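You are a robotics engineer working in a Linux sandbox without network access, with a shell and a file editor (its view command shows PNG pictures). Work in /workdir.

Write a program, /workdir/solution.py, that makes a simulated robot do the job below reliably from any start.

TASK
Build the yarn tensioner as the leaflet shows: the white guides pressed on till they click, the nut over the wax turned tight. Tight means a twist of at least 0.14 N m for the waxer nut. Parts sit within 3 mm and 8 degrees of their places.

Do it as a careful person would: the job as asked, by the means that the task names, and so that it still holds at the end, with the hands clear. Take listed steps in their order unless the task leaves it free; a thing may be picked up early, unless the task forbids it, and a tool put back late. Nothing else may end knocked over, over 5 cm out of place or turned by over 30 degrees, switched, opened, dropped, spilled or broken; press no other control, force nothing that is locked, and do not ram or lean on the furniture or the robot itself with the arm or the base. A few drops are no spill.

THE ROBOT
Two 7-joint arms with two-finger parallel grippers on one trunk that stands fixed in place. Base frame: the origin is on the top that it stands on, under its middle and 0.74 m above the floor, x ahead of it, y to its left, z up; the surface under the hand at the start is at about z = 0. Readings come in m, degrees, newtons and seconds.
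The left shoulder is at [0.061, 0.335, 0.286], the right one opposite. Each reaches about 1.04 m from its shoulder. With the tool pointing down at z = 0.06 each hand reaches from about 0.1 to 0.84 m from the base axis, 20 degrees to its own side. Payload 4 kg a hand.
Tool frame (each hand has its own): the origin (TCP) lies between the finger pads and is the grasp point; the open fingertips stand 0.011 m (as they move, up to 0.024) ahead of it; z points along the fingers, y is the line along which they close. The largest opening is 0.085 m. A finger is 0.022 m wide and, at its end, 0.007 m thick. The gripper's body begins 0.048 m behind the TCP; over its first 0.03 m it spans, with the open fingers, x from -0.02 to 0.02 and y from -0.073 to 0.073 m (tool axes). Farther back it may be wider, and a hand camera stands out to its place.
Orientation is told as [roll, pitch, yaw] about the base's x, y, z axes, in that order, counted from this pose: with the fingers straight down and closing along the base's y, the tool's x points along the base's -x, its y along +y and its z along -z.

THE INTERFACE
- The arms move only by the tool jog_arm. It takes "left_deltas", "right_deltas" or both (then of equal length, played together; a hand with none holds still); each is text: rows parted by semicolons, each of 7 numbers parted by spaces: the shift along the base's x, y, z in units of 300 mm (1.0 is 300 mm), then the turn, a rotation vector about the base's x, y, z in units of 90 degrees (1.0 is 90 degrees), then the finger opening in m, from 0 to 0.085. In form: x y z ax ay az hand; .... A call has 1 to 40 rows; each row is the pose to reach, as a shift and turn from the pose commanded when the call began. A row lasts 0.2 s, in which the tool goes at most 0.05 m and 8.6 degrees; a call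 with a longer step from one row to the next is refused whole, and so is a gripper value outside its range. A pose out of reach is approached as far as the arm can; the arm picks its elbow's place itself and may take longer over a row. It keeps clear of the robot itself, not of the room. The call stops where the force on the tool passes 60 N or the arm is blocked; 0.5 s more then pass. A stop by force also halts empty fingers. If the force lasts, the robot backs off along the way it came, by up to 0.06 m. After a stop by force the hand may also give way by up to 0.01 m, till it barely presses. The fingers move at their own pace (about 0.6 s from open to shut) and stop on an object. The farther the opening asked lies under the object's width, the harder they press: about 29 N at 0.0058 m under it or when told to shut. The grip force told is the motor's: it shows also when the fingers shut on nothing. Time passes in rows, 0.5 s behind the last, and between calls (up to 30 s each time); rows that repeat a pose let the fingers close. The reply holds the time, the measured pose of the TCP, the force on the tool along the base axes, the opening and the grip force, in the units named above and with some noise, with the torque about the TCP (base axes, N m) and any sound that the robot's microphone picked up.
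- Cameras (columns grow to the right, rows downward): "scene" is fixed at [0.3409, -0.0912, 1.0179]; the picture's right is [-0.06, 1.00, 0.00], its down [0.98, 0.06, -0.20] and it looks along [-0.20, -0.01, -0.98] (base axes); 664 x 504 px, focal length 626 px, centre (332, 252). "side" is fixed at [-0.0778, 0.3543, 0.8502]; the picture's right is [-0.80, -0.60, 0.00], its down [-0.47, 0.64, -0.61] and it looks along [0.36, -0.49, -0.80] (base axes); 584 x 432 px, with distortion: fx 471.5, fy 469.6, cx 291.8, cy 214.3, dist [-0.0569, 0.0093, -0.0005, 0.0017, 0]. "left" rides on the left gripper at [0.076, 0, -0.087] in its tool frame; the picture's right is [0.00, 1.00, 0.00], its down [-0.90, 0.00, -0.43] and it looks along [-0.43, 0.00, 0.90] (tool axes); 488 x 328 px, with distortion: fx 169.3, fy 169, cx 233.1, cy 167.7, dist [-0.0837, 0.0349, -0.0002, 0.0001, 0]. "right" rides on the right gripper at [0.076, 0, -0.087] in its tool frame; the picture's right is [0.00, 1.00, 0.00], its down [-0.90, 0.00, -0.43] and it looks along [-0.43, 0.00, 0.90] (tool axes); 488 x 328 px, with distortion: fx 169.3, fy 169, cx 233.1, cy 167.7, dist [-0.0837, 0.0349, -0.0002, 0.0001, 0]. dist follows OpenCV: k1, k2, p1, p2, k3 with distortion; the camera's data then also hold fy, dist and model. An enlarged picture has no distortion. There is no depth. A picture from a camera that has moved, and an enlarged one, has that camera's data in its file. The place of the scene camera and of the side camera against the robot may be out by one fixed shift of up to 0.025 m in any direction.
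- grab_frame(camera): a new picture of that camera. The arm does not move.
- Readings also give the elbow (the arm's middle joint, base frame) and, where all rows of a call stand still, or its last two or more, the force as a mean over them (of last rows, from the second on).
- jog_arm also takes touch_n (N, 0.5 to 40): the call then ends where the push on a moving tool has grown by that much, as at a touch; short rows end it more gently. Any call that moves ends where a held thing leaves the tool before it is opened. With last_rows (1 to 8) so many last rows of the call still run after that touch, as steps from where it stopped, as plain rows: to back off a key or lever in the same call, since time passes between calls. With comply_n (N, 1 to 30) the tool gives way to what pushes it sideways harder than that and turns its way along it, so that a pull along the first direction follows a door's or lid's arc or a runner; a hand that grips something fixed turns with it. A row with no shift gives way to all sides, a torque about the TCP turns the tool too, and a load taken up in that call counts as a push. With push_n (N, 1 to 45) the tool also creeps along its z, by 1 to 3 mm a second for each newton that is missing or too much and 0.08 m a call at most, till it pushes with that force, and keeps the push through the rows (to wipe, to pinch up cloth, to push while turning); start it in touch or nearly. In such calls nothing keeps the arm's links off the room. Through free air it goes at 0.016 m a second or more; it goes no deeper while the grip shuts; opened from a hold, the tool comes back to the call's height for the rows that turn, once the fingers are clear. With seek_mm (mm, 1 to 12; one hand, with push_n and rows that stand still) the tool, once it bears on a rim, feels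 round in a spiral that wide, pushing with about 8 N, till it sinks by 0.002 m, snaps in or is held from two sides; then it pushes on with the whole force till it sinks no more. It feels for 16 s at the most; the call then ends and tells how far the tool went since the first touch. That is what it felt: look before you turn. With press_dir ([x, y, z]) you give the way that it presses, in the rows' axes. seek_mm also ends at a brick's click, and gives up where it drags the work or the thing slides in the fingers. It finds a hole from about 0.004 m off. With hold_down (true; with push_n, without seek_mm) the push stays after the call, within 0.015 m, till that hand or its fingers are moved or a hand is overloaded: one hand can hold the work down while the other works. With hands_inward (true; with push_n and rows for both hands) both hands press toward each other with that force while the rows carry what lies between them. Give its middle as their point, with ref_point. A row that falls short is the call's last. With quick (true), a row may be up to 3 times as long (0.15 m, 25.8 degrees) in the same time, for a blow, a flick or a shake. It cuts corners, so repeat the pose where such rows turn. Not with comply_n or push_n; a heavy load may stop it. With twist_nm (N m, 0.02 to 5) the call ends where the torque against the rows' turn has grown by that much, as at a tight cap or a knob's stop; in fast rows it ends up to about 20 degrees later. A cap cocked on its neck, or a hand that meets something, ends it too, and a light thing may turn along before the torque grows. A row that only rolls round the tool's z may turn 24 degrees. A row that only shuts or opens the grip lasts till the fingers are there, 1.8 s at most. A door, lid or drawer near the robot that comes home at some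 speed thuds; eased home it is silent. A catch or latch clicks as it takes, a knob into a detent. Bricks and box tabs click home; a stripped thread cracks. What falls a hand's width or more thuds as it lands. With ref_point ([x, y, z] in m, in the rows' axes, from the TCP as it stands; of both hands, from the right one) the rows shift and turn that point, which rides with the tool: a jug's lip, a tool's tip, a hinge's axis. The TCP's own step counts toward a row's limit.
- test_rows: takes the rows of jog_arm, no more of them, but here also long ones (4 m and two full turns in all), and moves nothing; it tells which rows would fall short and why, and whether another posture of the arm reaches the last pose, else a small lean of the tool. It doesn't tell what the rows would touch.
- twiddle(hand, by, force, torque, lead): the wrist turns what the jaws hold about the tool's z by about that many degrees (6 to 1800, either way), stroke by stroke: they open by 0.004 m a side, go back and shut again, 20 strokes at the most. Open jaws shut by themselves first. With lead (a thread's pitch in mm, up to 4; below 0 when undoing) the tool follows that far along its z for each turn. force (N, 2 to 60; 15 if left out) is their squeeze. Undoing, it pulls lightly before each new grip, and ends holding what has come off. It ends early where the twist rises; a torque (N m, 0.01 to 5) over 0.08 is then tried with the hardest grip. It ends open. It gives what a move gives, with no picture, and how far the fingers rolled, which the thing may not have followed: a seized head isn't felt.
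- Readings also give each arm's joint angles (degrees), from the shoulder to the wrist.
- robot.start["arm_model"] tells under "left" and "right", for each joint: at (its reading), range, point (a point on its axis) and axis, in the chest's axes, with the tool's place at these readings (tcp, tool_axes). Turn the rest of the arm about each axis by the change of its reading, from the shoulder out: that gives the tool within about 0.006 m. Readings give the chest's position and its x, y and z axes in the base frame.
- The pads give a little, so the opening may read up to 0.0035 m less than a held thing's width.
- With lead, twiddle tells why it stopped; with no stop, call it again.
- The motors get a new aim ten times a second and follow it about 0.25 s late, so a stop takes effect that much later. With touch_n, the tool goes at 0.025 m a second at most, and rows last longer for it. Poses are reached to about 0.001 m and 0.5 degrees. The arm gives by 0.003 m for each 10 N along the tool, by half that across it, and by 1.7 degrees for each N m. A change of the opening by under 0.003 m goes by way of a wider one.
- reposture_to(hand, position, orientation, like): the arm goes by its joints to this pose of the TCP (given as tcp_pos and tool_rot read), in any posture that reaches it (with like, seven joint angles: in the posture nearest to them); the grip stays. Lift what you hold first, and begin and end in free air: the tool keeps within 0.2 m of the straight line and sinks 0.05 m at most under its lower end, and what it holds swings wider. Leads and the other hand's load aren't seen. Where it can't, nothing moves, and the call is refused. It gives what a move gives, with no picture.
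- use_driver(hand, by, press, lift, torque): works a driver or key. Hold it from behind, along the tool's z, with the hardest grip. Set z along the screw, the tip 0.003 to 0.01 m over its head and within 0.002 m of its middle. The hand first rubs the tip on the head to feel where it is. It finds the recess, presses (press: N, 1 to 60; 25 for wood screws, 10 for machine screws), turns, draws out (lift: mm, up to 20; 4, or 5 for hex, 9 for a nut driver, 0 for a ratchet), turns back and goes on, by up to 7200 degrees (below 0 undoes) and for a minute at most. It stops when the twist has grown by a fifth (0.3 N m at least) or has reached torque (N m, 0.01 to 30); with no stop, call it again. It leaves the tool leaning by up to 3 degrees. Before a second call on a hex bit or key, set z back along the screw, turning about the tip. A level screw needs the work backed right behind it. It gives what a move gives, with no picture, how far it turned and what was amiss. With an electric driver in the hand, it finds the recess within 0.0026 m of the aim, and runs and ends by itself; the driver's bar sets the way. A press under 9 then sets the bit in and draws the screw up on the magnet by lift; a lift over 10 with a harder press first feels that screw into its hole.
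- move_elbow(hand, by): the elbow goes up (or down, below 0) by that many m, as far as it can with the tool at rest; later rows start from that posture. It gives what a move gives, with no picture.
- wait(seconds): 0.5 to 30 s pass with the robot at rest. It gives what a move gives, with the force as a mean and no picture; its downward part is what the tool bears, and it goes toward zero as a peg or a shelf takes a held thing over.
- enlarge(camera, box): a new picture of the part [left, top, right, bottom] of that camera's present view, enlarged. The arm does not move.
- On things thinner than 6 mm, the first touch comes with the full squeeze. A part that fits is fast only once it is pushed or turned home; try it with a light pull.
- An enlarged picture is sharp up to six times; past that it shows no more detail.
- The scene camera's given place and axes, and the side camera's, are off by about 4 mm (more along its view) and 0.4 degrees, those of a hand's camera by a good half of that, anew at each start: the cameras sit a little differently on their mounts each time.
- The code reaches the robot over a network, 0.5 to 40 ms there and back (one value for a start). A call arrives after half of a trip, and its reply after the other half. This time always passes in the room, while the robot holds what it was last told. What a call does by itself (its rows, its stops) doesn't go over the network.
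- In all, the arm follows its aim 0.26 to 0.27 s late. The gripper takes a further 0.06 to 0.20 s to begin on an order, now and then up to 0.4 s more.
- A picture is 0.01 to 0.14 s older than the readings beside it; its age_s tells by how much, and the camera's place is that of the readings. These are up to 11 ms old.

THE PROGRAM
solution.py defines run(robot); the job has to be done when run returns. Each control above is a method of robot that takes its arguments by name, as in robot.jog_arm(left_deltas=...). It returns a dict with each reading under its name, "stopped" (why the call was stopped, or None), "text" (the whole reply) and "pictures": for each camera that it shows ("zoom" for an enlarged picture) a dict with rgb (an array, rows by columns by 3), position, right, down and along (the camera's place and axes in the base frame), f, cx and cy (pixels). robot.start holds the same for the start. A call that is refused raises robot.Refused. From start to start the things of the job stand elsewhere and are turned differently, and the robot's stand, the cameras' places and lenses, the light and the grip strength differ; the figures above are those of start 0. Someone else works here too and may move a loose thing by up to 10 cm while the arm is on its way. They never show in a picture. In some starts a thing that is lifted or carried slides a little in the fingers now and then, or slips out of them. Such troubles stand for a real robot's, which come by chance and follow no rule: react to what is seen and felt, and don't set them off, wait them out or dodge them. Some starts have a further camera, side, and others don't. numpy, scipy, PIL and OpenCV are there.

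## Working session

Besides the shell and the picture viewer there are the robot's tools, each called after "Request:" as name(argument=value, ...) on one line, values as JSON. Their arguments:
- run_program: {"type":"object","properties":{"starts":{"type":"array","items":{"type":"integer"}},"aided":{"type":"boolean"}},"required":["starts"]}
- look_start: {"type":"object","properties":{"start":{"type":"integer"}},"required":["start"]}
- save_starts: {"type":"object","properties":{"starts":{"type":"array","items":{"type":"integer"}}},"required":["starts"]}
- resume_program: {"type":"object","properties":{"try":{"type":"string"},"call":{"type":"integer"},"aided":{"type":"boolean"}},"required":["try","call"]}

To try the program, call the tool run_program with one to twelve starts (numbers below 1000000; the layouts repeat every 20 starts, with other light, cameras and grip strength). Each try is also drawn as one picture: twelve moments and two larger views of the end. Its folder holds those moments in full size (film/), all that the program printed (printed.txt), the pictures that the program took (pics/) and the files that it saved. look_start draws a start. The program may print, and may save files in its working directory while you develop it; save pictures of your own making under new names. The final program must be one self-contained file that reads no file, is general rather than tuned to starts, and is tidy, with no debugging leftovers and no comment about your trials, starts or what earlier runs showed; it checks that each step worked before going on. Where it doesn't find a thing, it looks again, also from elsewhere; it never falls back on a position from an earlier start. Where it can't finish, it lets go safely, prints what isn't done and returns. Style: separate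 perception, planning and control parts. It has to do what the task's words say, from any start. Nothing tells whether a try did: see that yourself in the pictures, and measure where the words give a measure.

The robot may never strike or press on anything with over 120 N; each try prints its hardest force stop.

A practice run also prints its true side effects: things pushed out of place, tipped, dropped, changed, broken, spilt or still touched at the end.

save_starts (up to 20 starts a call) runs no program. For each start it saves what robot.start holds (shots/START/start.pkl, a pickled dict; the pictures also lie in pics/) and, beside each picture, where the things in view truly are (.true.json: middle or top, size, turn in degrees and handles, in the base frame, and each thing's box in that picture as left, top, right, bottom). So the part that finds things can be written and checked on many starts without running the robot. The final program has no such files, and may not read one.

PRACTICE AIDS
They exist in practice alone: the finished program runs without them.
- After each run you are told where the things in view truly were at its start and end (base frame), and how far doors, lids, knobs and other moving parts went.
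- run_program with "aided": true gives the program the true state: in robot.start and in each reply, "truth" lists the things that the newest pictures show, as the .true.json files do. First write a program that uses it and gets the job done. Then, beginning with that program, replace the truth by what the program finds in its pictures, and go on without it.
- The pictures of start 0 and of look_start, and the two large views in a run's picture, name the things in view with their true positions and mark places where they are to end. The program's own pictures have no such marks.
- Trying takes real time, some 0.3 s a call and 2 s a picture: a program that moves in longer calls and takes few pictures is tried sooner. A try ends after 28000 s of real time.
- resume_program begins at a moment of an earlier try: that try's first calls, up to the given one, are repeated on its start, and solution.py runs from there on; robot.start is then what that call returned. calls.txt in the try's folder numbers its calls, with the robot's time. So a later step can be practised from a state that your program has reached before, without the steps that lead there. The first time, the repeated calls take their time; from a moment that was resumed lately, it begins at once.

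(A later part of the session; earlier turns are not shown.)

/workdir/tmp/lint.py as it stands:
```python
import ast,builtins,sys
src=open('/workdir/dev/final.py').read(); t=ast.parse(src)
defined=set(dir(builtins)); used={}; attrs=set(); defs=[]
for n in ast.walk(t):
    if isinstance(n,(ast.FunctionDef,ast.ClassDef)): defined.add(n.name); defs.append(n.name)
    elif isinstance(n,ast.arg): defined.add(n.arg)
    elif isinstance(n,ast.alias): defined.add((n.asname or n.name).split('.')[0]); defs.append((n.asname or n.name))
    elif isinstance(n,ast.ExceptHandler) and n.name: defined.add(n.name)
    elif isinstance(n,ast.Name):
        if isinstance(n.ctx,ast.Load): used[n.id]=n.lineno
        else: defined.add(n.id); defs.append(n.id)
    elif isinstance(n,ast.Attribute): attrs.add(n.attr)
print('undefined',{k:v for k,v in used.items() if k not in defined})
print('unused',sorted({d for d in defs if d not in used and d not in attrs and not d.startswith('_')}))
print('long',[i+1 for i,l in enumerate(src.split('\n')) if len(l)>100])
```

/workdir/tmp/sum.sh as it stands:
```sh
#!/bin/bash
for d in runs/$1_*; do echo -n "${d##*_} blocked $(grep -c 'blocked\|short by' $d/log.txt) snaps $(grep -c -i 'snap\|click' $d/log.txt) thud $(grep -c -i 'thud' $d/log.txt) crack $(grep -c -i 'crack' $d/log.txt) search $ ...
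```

View /workdir/tmp/a.png

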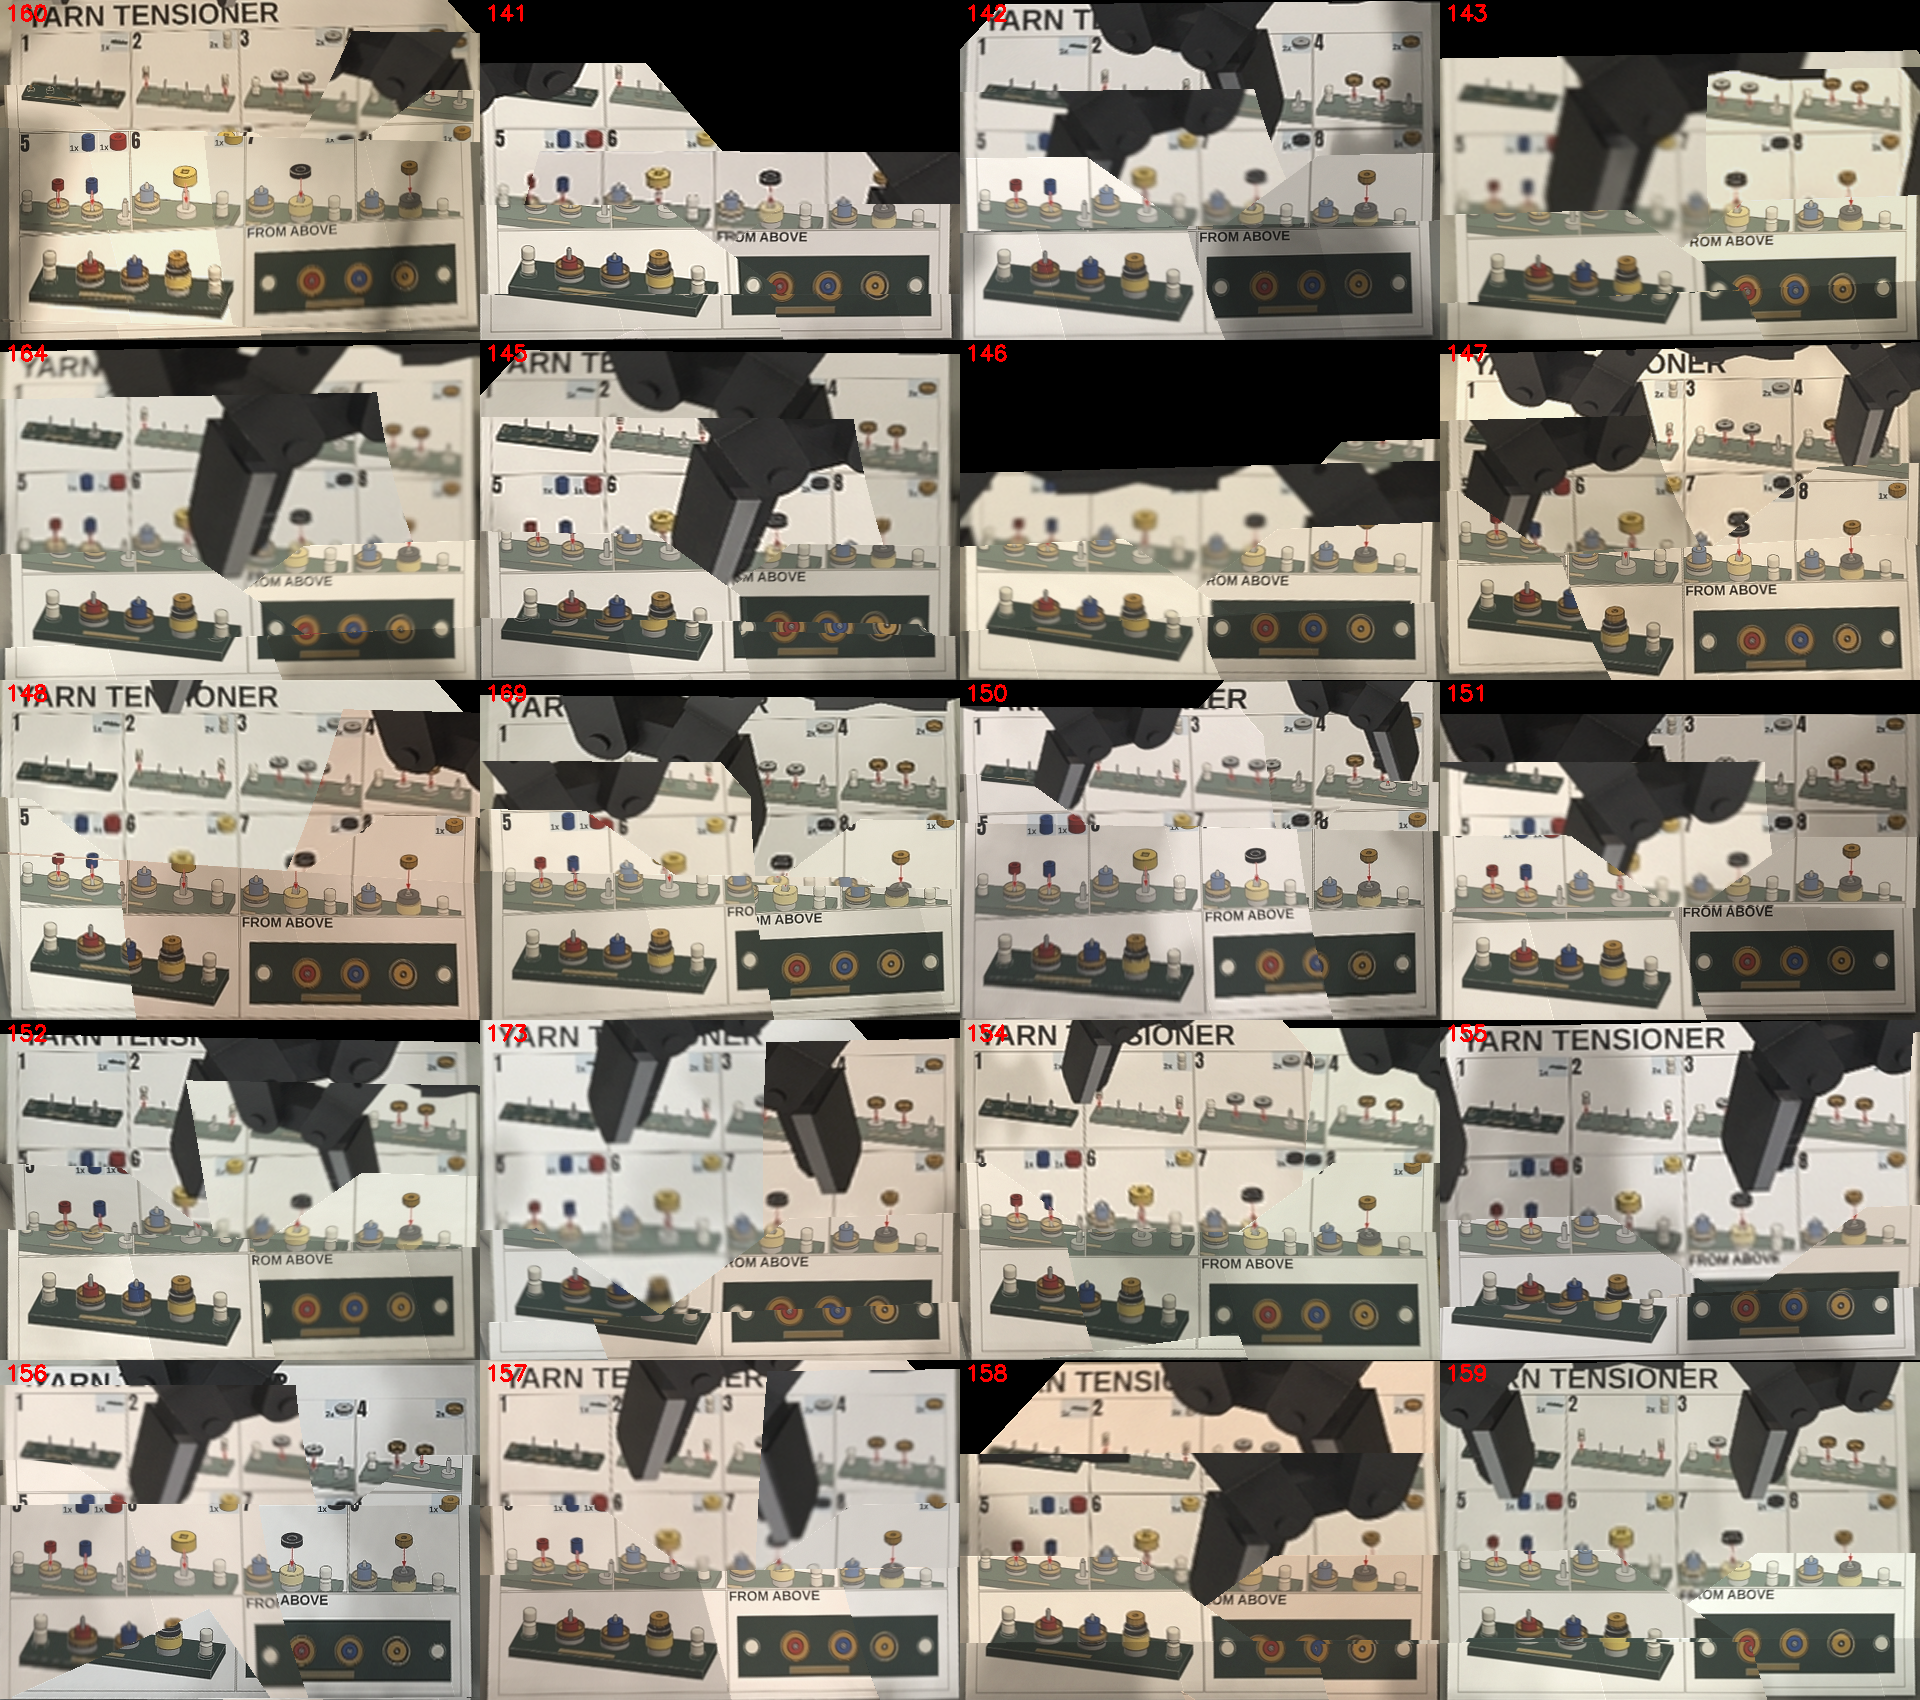

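Request:
run_program(starts=[181,185,186,187,188,190,191,192,195,199,217,218])

```text
start 181: the program ran to its end; ended at 907 s after 499 calls; force stops 0; side effects: none; picture: runs/019_start181/film.png
truly, at the start (base frame, m): tensioner bed middle [0.345, -0.01, 0.032], turned -90.0 degrees; steel tension disc middle [0.334, 0.191, 0.014], turned 155.0 degrees; brass tension cup middle [0.48, 0.041, 0.005], turned -176.0 degrees; red tension weight middle [0.493, 0.358, 0.017], turned 132.0 degrees; steel tension disc middle [0.431, 0.438, 0.005], turned -65.0 degrees; brass tension cup middle [0.218, 0.028, 0.005], turned -76.0 degrees; blue tension weight middle [0.242, 0.43, 0.012], turned -30.0 degrees; wax roll middle [0.491, -0.101, 0.009], turned -176.0 degrees; wax cover middle [0.31, -0.209, 0.012], turned 27.0 degrees; porcelain yarn guide middle [0.154, -0.296, 0.018], turned -120.0 degrees; porcelain yarn guide middle [0.173, -0.401, 0.018], turned 147.0 degrees; waxer nut middle [0.478, -0.325, 0.017], turned 43.0 degrees; disc board middle [0.379, 0.277, 0.005], turned -89.0 degrees; tensioner leaflet middle [0.645, -0.023, 0.133], turned -90.0 degrees; waxer parts board middle [0.389, -0.308, 0.005], turned -92.0 degrees
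truly, at the end (base frame, m): tensioner bed middle [0.345, -0.01, 0.032], turned -90.0 degrees; steel tension disc middle [0.345, 0.051, 0.025], turned 37.0 degrees; brass tension cup middle [0.344, -0.013, 0.035], turned 34.0 degrees; red tension weight middle [0.345, 0.051, 0.04], turned 45.0 degrees; steel tension disc middle [0.345, -0.014, 0.025], turned -136.0 degrees; brass tension cup middle [0.345, 0.052, 0.035], turned -91.0 degrees; blue tension weight middle [0.345, -0.013, 0.044], turned -153.0 degrees; wax roll middle [0.345, -0.078, 0.036], turned 90.0 degrees; wax cover middle [0.345, -0.077, 0.05], turned -103.0 degrees; porcelain yarn guide middle [0.345, 0.111, 0.038], turned 121.0 degrees; porcelain yarn guide middle [0.345, -0.132, 0.038], turned 120.0 degrees; waxer nut middle [0.345, -0.077, 0.063], turned 30.0 degrees
built 11 real 1015 cpu 64

start 185: the program ran to its end; ended at 880 s after 482 calls; force stops 0; side effects: none; picture: runs/019_start185/film.png
truly, at the start (base frame, m): tensioner bed middle [0.333, -0.049, 0.032], turned -14.0 degrees; steel tension disc middle [0.328, 0.098, 0.005], turned 4.0 degrees; brass tension cup middle [0.352, 0.388, 0.014], turned 69.0 degrees; red tension weight middle [0.212, 0.081, 0.008], turned -171.0 degrees; steel tension disc middle [0.431, 0.311, 0.014], turned -106.0 degrees; brass tension cup middle [0.178, 0.173, 0.005], turned 92.0 degrees; blue tension weight middle [0.412, 0.107, 0.012], turned 41.0 degrees; wax roll middle [0.231, -0.248, 0.015], turned 39.0 degrees; wax cover middle [0.566, -0.357, 0.005], turned -41.0 degrees; porcelain yarn guide middle [0.469, -0.149, 0.018], turned -84.0 degrees; porcelain yarn guide middle [0.431, -0.177, 0.018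], turned -8.0 degrees; waxer nut middle [0.339, -0.271, 0.017], turned 50.0 degrees; disc board middle [0.352, 0.299, 0.005], turned -88.0 degrees; waxer parts board middle [0.365, -0.3, 0.005], turned -90.0 degrees; tensioner leaflet middle [0.635, -0.015, 0.133], turned -88.0 degrees
truly, at the end (base frame, m): tensioner bed middle [0.333, -0.049, 0.032], turned -15.0 degrees; steel tension disc middle [0.273, -0.034, 0.025], turned -40.0 degrees; brass tension cup middle [0.336, -0.049, 0.035], turned -35.0 degrees; red tension weight middle [0.274, -0.034, 0.04], turned -141.0 degrees; steel tension disc middle [0.336, -0.049, 0.025], turned 135.0 degrees; brass tension cup middle [0.274, -0.033, 0.035], turned 47.0 degrees; blue tension weight middle [0.336, -0.05, 0.044], turned 71.0 degrees; wax roll middle [0.398, -0.067, 0.036], turned 75.0 degrees; wax cover middle [0.398, -0.066, 0.05], turned 3.0 degrees; porcelain yarn guide middle [0.451, -0.08, 0.038], turned -84.0 degrees; porcelain yarn guide middle [0.216, -0.019, 0.038], turned 22.0 degrees; waxer nut middle [0.398, -0.066, 0.063], turned -69.0 degrees
built 11 real 1044 cpu 68

start 186: the program ran to its end; ended at 1020 s after 542 calls; force stops 0; side effects: none; picture: runs/019_start186/film.png
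truly, at the start (base frame, m): tensioner bed middle [0.176, -0.188, 0.032], turned 165.0 degrees; steel tension disc middle [0.251, -0.016, 0.005], turned 144.0 degrees; brass tension cup middle [0.468, 0.027, 0.005], turned 45.0 degrees; red tension weight middle [0.478, -0.133, 0.008], turned 2.0 degrees; steel tension disc middle [0.269, 0.254, 0.014], turned -153.0 degrees; brass tension cup middle [0.47, 0.268, 0.014], turned -25.0 degrees; blue tension weight middle [0.38, 0.314, 0.012], turned -85.0 degrees; wax roll middle [0.335, -0.373, 0.018], turned -130.0 degrees; wax cover middle [0.357, -0.467, 0.014], turned -90.0 degrees; porcelain yarn guide middle [0.317, -0.524, 0.018], turned -164.0 degrees; porcelain yarn guide middle [0.358, -0.567, 0.018], turned 89.0 degrees; waxer nut middle [0.429, -0.091, 0.008], turned -37.0 degrees; tensioner leaflet middle [0.634, -0.093, 0.133], turned -94.0 degrees; waxer parts board middle [0.368, -0.394, 0.005], turned -93.0 degrees; disc board middle [0.365, 0.18, 0.005], turned -90.0 degrees
truly, at the end (base frame, m): tensioner bed middle [0.176, -0.187, 0.032], turned 165.0 degrees; steel tension disc middle [0.236, -0.204, 0.025], turned 144.0 degrees; brass tension cup middle [0.236, -0.203, 0.035], turned 30.0 degrees; red tension weight middle [0.235, -0.203, 0.04], turned 66.0 degrees; steel tension disc middle [0.172, -0.187, 0.025], turned 164.0 degrees; brass tension cup middle [0.173, -0.186, 0.035], turned -180.0 degrees; blue tension weight middle [0.173, -0.186, 0.044], turned -36.0 degrees; wax roll middle [0.111, -0.171, 0.036], turned -104.0 degrees; wax cover middle [0.111, -0.17, 0.05], turned -16.0 degrees; porcelain yarn guide middle [0.293, -0.218, 0.038], turned -133.0 degrees; porcelain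 yarn guide middle [0.058, -0.156, 0.038], turned -60.0 degrees; waxer nut middle [0.111, -0.17, 0.063], turned -162.0 degrees
Trouble with the waxer nut on the waxer's stud: the left fingers did not get the waxer nut.
built 11 real 1153 cpu 84

start 187: the program ran to its end; ended at 884 s after 489 calls; force stops 0; side effects: none; picture: runs/019_start187/film.png
truly, at the start (base frame, m): tensioner bed middle [0.234, -0.203, 0.032], turned 173.0 degrees; steel tension disc middle [0.203, 0.176, 0.014], turned -112.0 degrees; brass tension cup middle [0.148, -0.079, 0.005], turned -50.0 degrees; red tension weight middle [0.337, 0.3, 0.008], turned -166.0 degrees; steel tension disc middle [0.338, -0.068, 0.005], turned 49.0 degrees; brass tension cup middle [0.421, -0.169, 0.005], turned 54.0 degrees; blue tension weight middle [0.235, 0.238, 0.012], turned 9.0 degrees; wax roll middle [0.204, -0.38, 0.018], turned -74.0 degrees; wax cover middle [0.157, -0.463, 0.005], turned 91.0 degrees; porcelain yarn guide middle [0.377, -0.289, 0.018], turned 69.0 degrees; porcelain yarn guide middle [0.426, -0.293, 0.018], turned -2.0 degrees; waxer nut middle [0.346, -0.594, 0.008], turned 116.0 degrees; tensioner leaflet middle [0.578, -0.172, 0.133], turned -92.0 degrees; disc board middle [0.324, 0.125, 0.005], turned -86.0 degrees; waxer parts board middle [0.319, -0.445, 0.005], turned -89.0 degrees
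truly, at the end (base frame, m): tensioner bed middle [0.234, -0.203, 0.032], turned 173.0 degrees; steel tension disc middle [0.231, -0.202, 0.025], turned 179.0 degrees; brass tension cup middle [0.232, -0.203, 0.035], turned -69.0 degrees; red tension weight middle [0.295, -0.211, 0.04], turned -106.0 degrees; steel tension disc middle [0.295, -0.211, 0.025], turned 127.0 degrees; brass tension cup middle [0.295, -0.211, 0.035], turned 63.0 degrees; blue tension weight middle [0.231, -0.203, 0.044], turned 92.0 degrees; wax roll middle [0.168, -0.195, 0.036], turned -7.0 degrees; wax cover middle [0.168, -0.195, 0.05], turned 174.0 degrees; porcelain yarn guide middle [0.354, -0.218, 0.038], turned -74.0 degrees; porcelain yarn guide middle [0.113, -0.188, 0.038], turned -83.0 degrees; waxer nut middle [0.167, -0.195, 0.063], turned 159.0 degrees
built 11 real 1031 cpu 70

start 188: the program ran to its end; ended at 931 s after 492 calls; force stops 0; side effects: none; picture: runs/019_start188/film.png
truly, at the start (base frame, m): tensioner bed middle [0.218, -0.075, 0.032], turned 61.0 degrees; steel tension disc middle [0.082, 0.154, 0.005], turned 93.0 degrees; brass tension cup middle [0.513, 0.275, 0.005], turned 74.0 degrees; red tension weight middle [0.153, 0.152, 0.008], turned -175.0 degrees; steel tension disc middle [0.365, 0.282, 0.011], turned -119.0 degrees; brass tension cup middle [0.41, 0.191, 0.014], turned 129.0 degrees; blue tension weight middle [0.403, -0.095, 0.012], turned -178.0 degrees; wax roll middle [0.208, -0.294, 0.014], turned -150.0 degrees; wax cover middle [0.512, -0.461, 0.005], turned -31.0 degrees; porcelain yarn guide middle [0.307, -0.466, 0.027], turned 0.0 degrees; porcelain yarn guide middle [0.133, -0.543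, 0.018], turned -173.0 degrees; waxer nut middle [0.258, -0.457, 0.017], turned -7.0 degrees; tensioner leaflet middle [0.568, -0.129, 0.133], turned -87.0 degrees; waxer parts board middle [0.29, -0.405, 0.005], turned -93.0 degrees; disc board middle [0.315, 0.18, 0.005], turned -90.0 degrees
truly, at the end (base frame, m): tensioner bed middle [0.218, -0.075, 0.032], turned 60.0 degrees; steel tension disc middle [0.188, -0.13, 0.025], turned 109.0 degrees; brass tension cup middle [0.22, -0.072, 0.035], turned -166.0 degrees; red tension weight middle [0.188, -0.129, 0.04], turned 108.0 degrees; steel tension disc middle [0.219, -0.073, 0.025], turned 166.0 degrees; brass tension cup middle [0.188, -0.129, 0.035], turned -81.0 degrees; blue tension weight middle [0.22, -0.072, 0.044], turned -55.0 degrees; wax roll middle [0.251, -0.017, 0.036], turned -30.0 degrees; wax cover middle [0.251, -0.017, 0.05], turned 46.0 degrees; porcelain yarn guide middle [0.159, -0.181, 0.038], turned 134.0 degrees; porcelain yarn guide middle [0.278, 0.031, 0.038], turned -39.0 degrees; waxer nut middle [0.251, -0.017, 0.063], turned -4.0 degrees
built 11 real 1034 cpu 72

start 190: the program ran to its end; ended at 907 s after 516 calls; force stops 0; side effects: none; picture: runs/019_start190/film.png
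truly, at the start (base frame, m): tensioner bed middle [0.239, 0.011, 0.032], turned -92.0 degrees; steel tension disc middle [0.412, 0.366, 0.011], turned -66.0 degrees; brass tension cup middle [0.073, 0.243, 0.005], turned 15.0 degrees; red tension weight middle [0.108, 0.046, 0.008], turned -1.0 degrees; steel tension disc middle [0.228, 0.444, 0.005], turned 86.0 degrees; brass tension cup middle [0.395, 0.257, 0.014], turned -110.0 degrees; blue tension weight middle [0.324, 0.158, 0.012], turned 76.0 degrees; wax roll middle [0.042, -0.249, 0.009], turned -98.0 degrees; wax cover middle [0.317, -0.008, 0.005], turned -4.0 degrees; porcelain yarn guide middle [0.26, -0.143, 0.017], turned 1.0 degrees; porcelain yarn guide middle [0.26, -0.214, 0.027], turned -54.0 degrees; waxer nut middle [0.329, 0.058, 0.008], turned -66.0 degrees; tensioner leaflet middle [0.54, 0.058, 0.133], turned -88.0 degrees; disc board middle [0.278, 0.316, 0.005], turned -88.0 degrees; waxer parts board middle [0.273, -0.25, 0.005], turned -88.0 degrees
truly, at the end (base frame, m): tensioner bed middle [0.239, 0.011, 0.032], turned -92.0 degrees; steel tension disc middle [0.241, 0.074, 0.025], turned -159.0 degrees; brass tension cup middle [0.242, 0.073, 0.035], turned 29.0 degrees; red tension weight middle [0.241, 0.073, 0.04], turned -90.0 degrees; steel tension disc middle [0.24, 0.008, 0.025], turned -66.0 degrees; brass tension cup middle [0.239, 0.008, 0.035], turned -157.0 degrees; blue tension weight middle [0.239, 0.008, 0.044], turned -28.0 degrees; wax roll middle [0.237, -0.056, 0.036], turned 179.0 degrees; wax cover middle [0.238, -0.055, 0.05], turned -51.0 degrees; porcelain yarn guide middle [0.243, 0.132, 0.038], turned 2.0 degrees; porcelain yarn guide middle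 [0.236, -0.111, 0.038], turned -145.0 degrees; waxer nut middle [0.238, -0.056, 0.063], turned -144.0 degrees
built 11 real 1101 cpu 77

start 191: the program ran to its end; ended at 1044 s after 568 calls; force stops 0; side effects: none; picture: runs/019_start191/film.png
truly, at the start (base frame, m): tensioner bed middle [0.327, -0.027, 0.032], turned 89.0 degrees; steel tension disc middle [0.107, -0.024, 0.005], turned 58.0 degrees; brass tension cup middle [0.37, 0.185, 0.014], turned -48.0 degrees; red tension weight middle [0.494, 0.193, 0.008], turned 131.0 degrees; steel tension disc middle [0.36, 0.418, 0.005], turned 143.0 degrees; brass tension cup middle [0.417, 0.092, 0.005], turned -162.0 degrees; blue tension weight middle [0.45, -0.027, 0.012], turned -159.0 degrees; wax roll middle [0.217, -0.017, 0.009], turned 51.0 degrees; wax cover middle [0.19, -0.371, 0.012], turned 171.0 degrees; porcelain yarn guide middle [0.31, -0.232, 0.018], turned 66.0 degrees; porcelain yarn guide middle [0.143, -0.338, 0.018], turned 39.0 degrees; waxer nut middle [0.153, -0.19, 0.008], turned 111.0 degrees; tensioner leaflet middle [0.596, -0.063, 0.133], turned -89.0 degrees; waxer parts board middle [0.32, -0.377, 0.005], turned -97.0 degrees; disc board middle [0.308, 0.228, 0.005], turned -91.0 degrees
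truly, at the end (base frame, m): tensioner bed middle [0.327, -0.026, 0.032], turned 90.0 degrees; steel tension disc middle [0.327, -0.088, 0.025], turned -68.0 degrees; brass tension cup middle [0.327, -0.024, 0.035], turned -53.0 degrees; red tension weight middle [0.327, -0.089, 0.04], turned 119.0 degrees; steel tension disc middle [0.327, -0.023, 0.025], turned 34.0 degrees; brass tension cup middle [0.327, -0.089, 0.035], turned 17.0 degrees; blue tension weight middle [0.327, -0.024, 0.044], turned -155.0 degrees; wax roll middle [0.328, 0.04, 0.036], turned 89.0 degrees; wax cover middle [0.328, 0.04, 0.05], turned 85.0 degrees; porcelain yarn guide middle [0.326, -0.147, 0.038], turned 95.0 degrees; porcelain yarn guide middle [0.328, 0.096, 0.038], turned -7.0 degrees; waxer nut middle [0.327, 0.041, 0.063], turned 0.0 degrees
Trouble with the steel disc on the middle post: the steel disc has left the left fingers.
Trouble with the brass cup on the middle post: the brass cup has left the left fingers.
Trouble with the wax cover on the square post: the wax cover has left the left fingers.
built 11 real 1165 cpu 79

start 192: the program ran to its end; ended at 881 s after 495 calls; force stops 0; side effects: none; picture: runs/019_start192/film.png
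truly, at the start (base frame, m): tensioner bed middle [0.227, -0.033, 0.032], turned -22.0 degrees; steel tension disc middle [0.188, 0.294, 0.011], turned -174.0 degrees; brass tension cup middle [0.162, 0.105, 0.005], turned -27.0 degrees; red tension weight middle [0.331, 0.097, 0.008], turned -168.0 degrees; steel tension disc middle [0.265, 0.112, 0.005], turned -150.0 degrees; brass tension cup middle [0.197, 0.378, 0.013], turned -173.0 degrees; blue tension weight middle [0.326, 0.151, 0.012], turned -76.0 degrees; wax roll middle [0.293, -0.43, 0.014], turned 113.0 degrees; wax cover middle [0.427, -0.124, 0.005], turned 165.0 degrees; porcelain yarn guide middle [0.375, -0.305, 0.027], turned -117.0 degrees; porcelain yarn guide middle [0.158, -0.254, 0.018], turned 48.0 degrees; waxer nut middle [0.317, -0.196, 0.008], turned 11.0 degrees; waxer parts board middle [0.325, -0.329, 0.005], turned -95.0 degrees; disc board middle [0.325, 0.305, 0.005], turned -81.0 degrees; tensioner leaflet middle [0.59, -0.025, 0.133], turned -87.0 degrees
truly, at the end (base frame, m): tensioner bed middle [0.227, -0.033, 0.032], turned -22.0 degrees; steel tension disc middle [0.23, -0.033, 0.025], turned 158.0 degrees; brass tension cup middle [0.169, -0.009, 0.035], turned -109.0 degrees; red tension weight middle [0.169, -0.01, 0.04], turned -116.0 degrees; steel tension disc middle [0.169, -0.009, 0.025], turned 143.0 degrees; brass tension cup middle [0.23, -0.034, 0.035], turned 63.0 degrees; blue tension weight middle [0.23, -0.034, 0.044], turned -38.0 degrees; wax roll middle [0.289, -0.057, 0.036], turned 159.0 degrees; wax cover middle [0.289, -0.057, 0.05], turned 173.0 degrees; porcelain yarn guide middle [0.34, -0.078, 0.038], turned -139.0 degrees; porcelain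 yarn guide middle [0.115, 0.013, 0.038], turned 27.0 degrees; waxer nut middle [0.289, -0.058, 0.063], turned -40.0 degrees
built 11 real 1020 cpu 68

start 195: the program ran to its end; ended at 887 s after 494 calls; force stops 0; side effects: none; picture: runs/019_start195/film.png
truly, at the start (base frame, m): tensioner bed middle [0.209, 0.069, 0.032], turned 174.0 degrees; steel tension disc middle [0.175, 0.301, 0.005], turned 141.0 degrees; brass tension cup middle [0.306, 0.271, 0.005], turned 83.0 degrees; red tension weight middle [0.467, 0.082, 0.008], turned -6.0 degrees; steel tension disc middle [0.466, 0.443, 0.013], turned 173.0 degrees; brass tension cup middle [0.34, 0.167, 0.005], turned 127.0 degrees; blue tension weight middle [0.274, 0.158, 0.012], turned 30.0 degrees; wax roll middle [0.433, -0.144, 0.018], turned -120.0 degrees; wax cover middle [0.419, -0.252, 0.005], turned -58.0 degrees; porcelain yarn guide middle [0.307, -0.254, 0.018], turned 92.0 degrees; porcelain yarn guide middle [0.566, -0.088, 0.018], turned 164.0 degrees; waxer nut middle [0.459, -0.001, 0.011], turned -64.0 degrees; tensioner leaflet middle [0.628, 0.168, 0.133], turned -91.0 degrees; waxer parts board middle [0.365, -0.1, 0.005], turned -90.0 degrees; disc board middle [0.344, 0.48, 0.005], turned -104.0 degrees
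truly, at the end (base frame, m): tensioner bed middle [0.208, 0.069, 0.032], turned 175.0 degrees; steel tension disc middle [0.271, 0.063, 0.025], turned -105.0 degrees; brass tension cup middle [0.206, 0.07, 0.035], turned -28.0 degrees; red tension weight middle [0.271, 0.063, 0.04], turned -177.0 degrees; steel tension disc middle [0.205, 0.069, 0.025], turned -121.0 degrees; brass tension cup middle [0.27, 0.062, 0.035], turned -60.0 degrees; blue tension weight middle [0.205, 0.069, 0.044], turned -98.0 degrees; wax roll middle [0.142, 0.075, 0.036], turned 85.0 degrees; wax cover middle [0.142, 0.075, 0.05], turned -64.0 degrees; porcelain yarn guide middle [0.087, 0.08, 0.038], turned 116.0 degrees; porcelain yarn guide middle [0.329, 0.057, 0.038], turned 144.0 degrees; waxer nut middle [0.142, 0.075, 0.063], turned 119.0 degrees
built 11 real 1008 cpu 72

start 199: the program ran to its end; ended at 860 s after 491 calls; force stops 0; side effects: none; picture: runs/019_start199/film.png
truly, at the start (base frame, m): tensioner bed middle [0.176, -0.135, 0.032], turned -3.0 degrees; steel tension disc middle [0.368, 0.06, 0.005], turned 46.0 degrees; brass tension cup middle [0.386, 0.381, 0.013], turned -18.0 degrees; red tension weight middle [0.455, 0.036, 0.008], turned 72.0 degrees; steel tension disc middle [0.323, 0.287, 0.014], turned 141.0 degrees; brass tension cup middle [0.473, 0.195, 0.014], turned 24.0 degrees; blue tension weight middle [0.27, 0.063, 0.012], turned -78.0 degrees; wax roll middle [0.301, -0.224, 0.018], turned -64.0 degrees; wax cover middle [0.439, -0.186, 0.005], turned -63.0 degrees; porcelain yarn guide middle [0.254, -0.366, 0.027], turned -46.0 degrees; porcelain yarn guide middle [0.48, -0.062, 0.018], turned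 -142.0 degrees; waxer nut middle [0.42, -0.068, 0.008], turned -6.0 degrees; tensioner leaflet middle [0.635, -0.01, 0.133], turned -90.0 degrees; waxer parts board middle [0.352, -0.303, 0.005], turned -95.0 degrees
truly, at the end (base frame, m): tensioner bed middle [0.176, -0.135, 0.032], turned -3.0 degrees; steel tension disc middle [0.114, -0.132, 0.025], turned -33.0 degrees; brass tension cup middle [0.179, -0.135, 0.035], turned -108.0 degrees; red tension weight middle [0.114, -0.132, 0.04], turned 83.0 degrees; steel tension disc middle [0.178, -0.135, 0.025], turned 151.0 degrees; brass tension cup middle [0.114, -0.132, 0.035], turned -38.0 degrees; blue tension weight middle [0.178, -0.135, 0.044], turned -11.0 degrees; wax roll middle [0.243, -0.139, 0.036], turned -93.0 degrees; wax cover middle [0.243, -0.138, 0.05], turned -67.0 degrees; porcelain yarn guide middle [0.055, -0.128, 0.038], turned -18.0 degrees; porcelain yarn guide middle [0.297, -0.141, 0.038], turned 108.0 degrees; waxer nut middle [0.243, -0.138, 0.063], turned -129.0 degrees
Trouble with the wax cover on the square post: the right fingers did not get the wax cover.
built 11 real 1024 cpu 67

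start 217: the program ran to its end; ended at 1023 s after 559 calls; force stops 0; side effects: none; picture: runs/019_start217/film.png
truly, at the start (base frame, m): tensioner bed middle [0.198, -0.053, 0.032], turned -180.0 degrees; steel tension disc middle [0.487, 0.373, 0.01], turned -46.0 degrees; brass tension cup middle [0.146, 0.43, 0.005], turned 138.0 degrees; red tension weight middle [0.353, 0.353, 0.017], turned 148.0 degrees; steel tension disc middle [0.274, 0.5, 0.005], turned -66.0 degrees; brass tension cup middle [0.235, 0.345, 0.014], turned 5.0 degrees; blue tension weight middle [0.315, 0.148, 0.012], turned 103.0 degrees; wax roll middle [0.191, 0.048, 0.009], turned -14.0 degrees; wax cover middle [0.378, -0.306, 0.014], turned 1.0 degrees; porcelain yarn guide middle [0.383, -0.123, 0.009], turned -6.0 degrees; porcelain yarn guide middle [0.44, -0.069, 0.018], turned 77.0 degrees; waxer nut middle [0.13, -0.162, 0.008], turned -160.0 degrees; tensioner leaflet middle [0.584, 0.056, 0.133], turned -90.0 degrees; disc board middle [0.336, 0.307, 0.005], turned -96.0 degrees; waxer parts board middle [0.34, -0.229, 0.005], turned -94.0 degrees
truly, at the end (base frame, m): tensioner bed middle [0.198, -0.053, 0.032], turned -180.0 degrees; steel tension disc middle [0.26, -0.053, 0.025], turned -111.0 degrees; brass tension cup middle [0.196, -0.052, 0.035], turned 125.0 degrees; red tension weight middle [0.26, -0.052, 0.04], turned 45.0 degrees; steel tension disc middle [0.195, -0.054, 0.025], turned -124.0 degrees; brass tension cup middle [0.26, -0.053, 0.035], turned -23.0 degrees; blue tension weight middle [0.195, -0.053, 0.044], turned 167.0 degrees; wax roll middle [0.132, -0.053, 0.036], turned 0.0 degrees; wax cover middle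 [0.132, -0.053, 0.05], turned -4.0 degrees; porcelain yarn guide middle [0.319, -0.053, 0.038], turned 133.0 degrees; porcelain yarn guide middle [0.076, -0.053, 0.038], turned -178.0 degrees; waxer nut middle [0.131, -0.053, 0.063], turned 149.0 degrees
built 11 real 1220 cpu 75

start 218: the program ran to its end; ended at 1042 s after 570 calls; force stops 0; side effects: none; picture: runs/019_start218/film.png
truly, at the start (base frame, m): tensioner bed middle [0.379, -0.03, 0.032], turned 32.0 degrees; steel tension disc middle [0.171, 0.204, 0.005], turned -71.0 degrees; brass tension cup middle [0.541, 0.365, 0.005], turned 95.0 degrees; red tension weight middle [0.435, 0.16, 0.008], turned -93.0 degrees; steel tension disc middle [0.211, 0.137, 0.005], turned -110.0 degrees; brass tension cup middle [0.301, 0.297, 0.014], turned 36.0 degrees; blue tension weight middle [0.348, 0.188, 0.012], turned 11.0 degrees; wax roll middle [0.133, 0.014, 0.009], turned 110.0 degrees; wax cover middle [0.149, -0.115, 0.005], turned 58.0 degrees; porcelain yarn guide middle [0.294, -0.368, 0.009], turned 2.0 degrees; porcelain yarn guide middle [0.542, -0.241, 0.018], turned -64.0 degrees; waxer nut middle [0.589, -0.253, 0.008], turned -31.0 degrees; tensioner leaflet middle [0.635, 0.04, 0.133], turned -90.0 degrees; waxer parts board middle [0.365, -0.25, 0.005], turned -90.0 degrees; disc board middle [0.339, 0.356, 0.005], turned -82.0 degrees
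truly, at the end (base frame, m): tensioner bed middle [0.379, -0.03, 0.032], turned 32.0 degrees; steel tension disc middle [0.381, -0.028, 0.025], turned -10.0 degrees; brass tension cup middle [0.381, -0.028, 0.035], turned 32.0 degrees; red tension weight middle [0.326, -0.062, 0.04], turned 57.0 degrees; steel tension disc middle [0.326, -0.062, 0.025], turned 134.0 degrees; brass tension cup middle [0.326, -0.062, 0.035], turned 39.0 degrees; blue tension weight middle [0.382, -0.028, 0.044], turned 140.0 degrees; wax roll middle [0.436, 0.005, 0.036], turned 122.0 degrees; wax cover middle [0.436, 0.006, 0.05], turned 166.0 degrees; porcelain yarn guide middle [0.276, -0.093, 0.038], turned -1.0 degrees; porcelain yarn guide middle [0.483, 0.034, 0.038], turned -32.0 degrees; waxer nut middle [0.436, 0.005, 0.063], turned -94.0 degrees
Trouble with the brass cup on the middle post: it is no longer where it was seen.
built 11 real 1217 cpu 86
```

```bash
cd /workdir; tmp/sum.sh 019; show(){ n=$(grep -n "$2" runs/$1/log.txt | head -1 | cut -d: -f1); sed -n "$((n-$3)),$((n+$4))p" runs/$1/log.txt | sed 's/stopped in row.*now/STOP/; s/  */ /g' | cut -c1-150; echo; }; show 019_start186 "did not get" 2 8; show 019_start199 "did not get" 2 7; for s in 217 218; do grep "= twist" runs/019_start$s/log.txt | awk '{printf "%.2f ", $NF}'; echo; done
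```

```text
start181 blocked 0 snaps 2 thud 0 crack 0 search 0/0 close 11 picks 11 lowerF 2 post 2 tw 0.207 n 19
start185 blocked 0 snaps 2 thud 0 crack 0 search 0/0 close 11 picks 11 lowerF 0 post 3 tw 0.203 n 19
start186 blocked 0 snaps 2 thud 0 crack 0 search 1/0 close 12 picks 12 lowerF 0 post 2 tw 0.235 n 29
start187 blocked 0 snaps 2 thud 0 crack 0 search 0/0 close 11 picks 11 lowerF 0 post 3 tw 0.208 n 14
start188 blocked 0 snaps 2 thud 0 crack 0 search 0/0 close 11 picks 11 lowerF 0 post 3 tw 0.221 n 10
start190 blocked 0 snaps 2 thud 0 crack 0 search 0/0 close 11 picks 11 lowerF 0 post 3 tw 0.205 n 40
start191 blocked 0 snaps 2 thud 0 crack 0 search 3/0 close 14 picks 14 lowerF 0 post 3 tw 0.203 n 31
start192 blocked 0 snaps 2 thud 0 crack 0 search 0/0 close 11 picks 11 lowerF 0 post 4 tw 0.205 n 23
start195 blocked 0 snaps 2 thud 0 crack 0 search 0/0 close 11 picks 11 lowerF 0 post 3 tw 0.205 n 10
start199 blocked 0 snaps 2 thud 0 crack 0 search 1/0 close 12 picks 12 lowerF 0 post 5 tw 0.215 n 22
start217 blocked 0 snaps 2 thud 0 crack 0 search 0/0 close 11 picks 11 lowerF 0 post 2 tw 0.221 n 32
start218 blocked 0 snaps 2 thud 0 crack 0 search 1/0 close 13 picks 13 lowerF 0 post 3 tw 0.332 n 48
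 687.7 #393 = fit_again <[429.3 -93. 8.3] z[-0. 0. 1.] x0.0> 
 690.2 #396 . jog_arm {'touch_n': 4} [428.9 -91.8 27.2] F [0.6, 0.8, -0.3] M [-0.05, 0.01, 0.01] R [0.1, 0.0, 59.9] w 0.0423 0.1 
 693.9 #397 ! pick the left fingers did not get the waxer nut
 693.9 #397 > recover 
 697.2 #399 > search [428.7 -90.8 9.4]
 709.1 #408 = find_parts 
 709.1 #408 loose 
 waxer nut<[392.8 -30.8 8. ] z[0. 0. 1.] x-0.0>c0.74 
 doubt ['[ 196.2 -161.7 28.7]', '[ 221. -203.2 23.3]']
 709.1 #408 > look_closely [392.8 -30.8 8. ] 0.4200
 717.6 #412 = look_closely waxer nut<[393.4 -30.8 8. ] z[-0. 0. 1.] x0.0>c0.72 

 530.3 #336 = fit_again <[ 439. -185.1 4.9] z[-0. -0. 1.] x-0.0> 
 532.8 #339 . jog_arm {'touch_n': 4} [ 438.8 -184.8 24.7] F [0.6, 0.4, -0.3] M [-0.02, 0.02, -0.03] R [0.2, 0.1, -104.8] w 0.0502 0.1 
 536.4 #340 ! pick the right fingers did not get the wax cover
 536.4 #340 > recover 
 539.8 #342 > search [ 439.1 -185. 5.4]
 549.4 #349 = find_parts (3s)
 549.4 #349 loose 
 waxer nut<[420. -67.1 8.3] z[-0. 0. 1.] x0.0>c0.79 
 wax cover<[ 499.6 -163.9 5.8] z[-0. 0. 1.] x0.0>c0.71 
 doubt ['[218. -88.8 18.5]', '[ 318. -391.9 18.5]', '[ 483.1 -246.8 25.2]', '[ 285.3 -196.5 23.4]']

0.03 0.09 0.12 0.08 0.07 0.05 0.02 0.00 0.07 0.07 0.15 0.15 0.14 0.13 0.19 0.18 0.19 0.19 0.16 0.15 0.19 0.25 0.20 0.13 0.20 0.14 0.23 0.14 0.24 0.22 0.22 0.20 
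0.09 0.06 0.09 0.13 0.19 0.20 0.09 0.16 0.15 0.23 0.20 0.15 0.09 0.17 0.20 0.17 0.13 0.09 0.05 0.05 0.11 0.16 0.21 0.17 0.21 0.15 0.16 0.23 0.19 0.19 0.15 0.24 0.24 0.17 0.15 0.15 0.21 0.16 0.22 0.16 0.20 0.23 0.17 0.16 0.35 0.33 0.31 0.34 
```

```bash
cd /workdir && cat dev/make.sh && dev/make.sh final && wc -l solution.py && python tmp/lint.py; python -m pyflakes solution.py 2>&1 | head
```

```text
#!/bin/bash
cd /workdir/dev; cat a_geometry.py b_shapes.py b_parts.py d_view.py d_find.py c_kin.py e_plan.py f_control.py g_job.py > final.py
if [ "$1" = final ]; then cp final.py ../solution.py; else (cat final.py; echo "_STRESS = ${1:-0}"; cat z_dev.py) > ../solution.py; fi
python -c "import ast;ast.parse(open('/workdir/solution.py').read())"
2481 solution.py
undefined {}
unused []
long []
python3.13: No module named pyflakes
```

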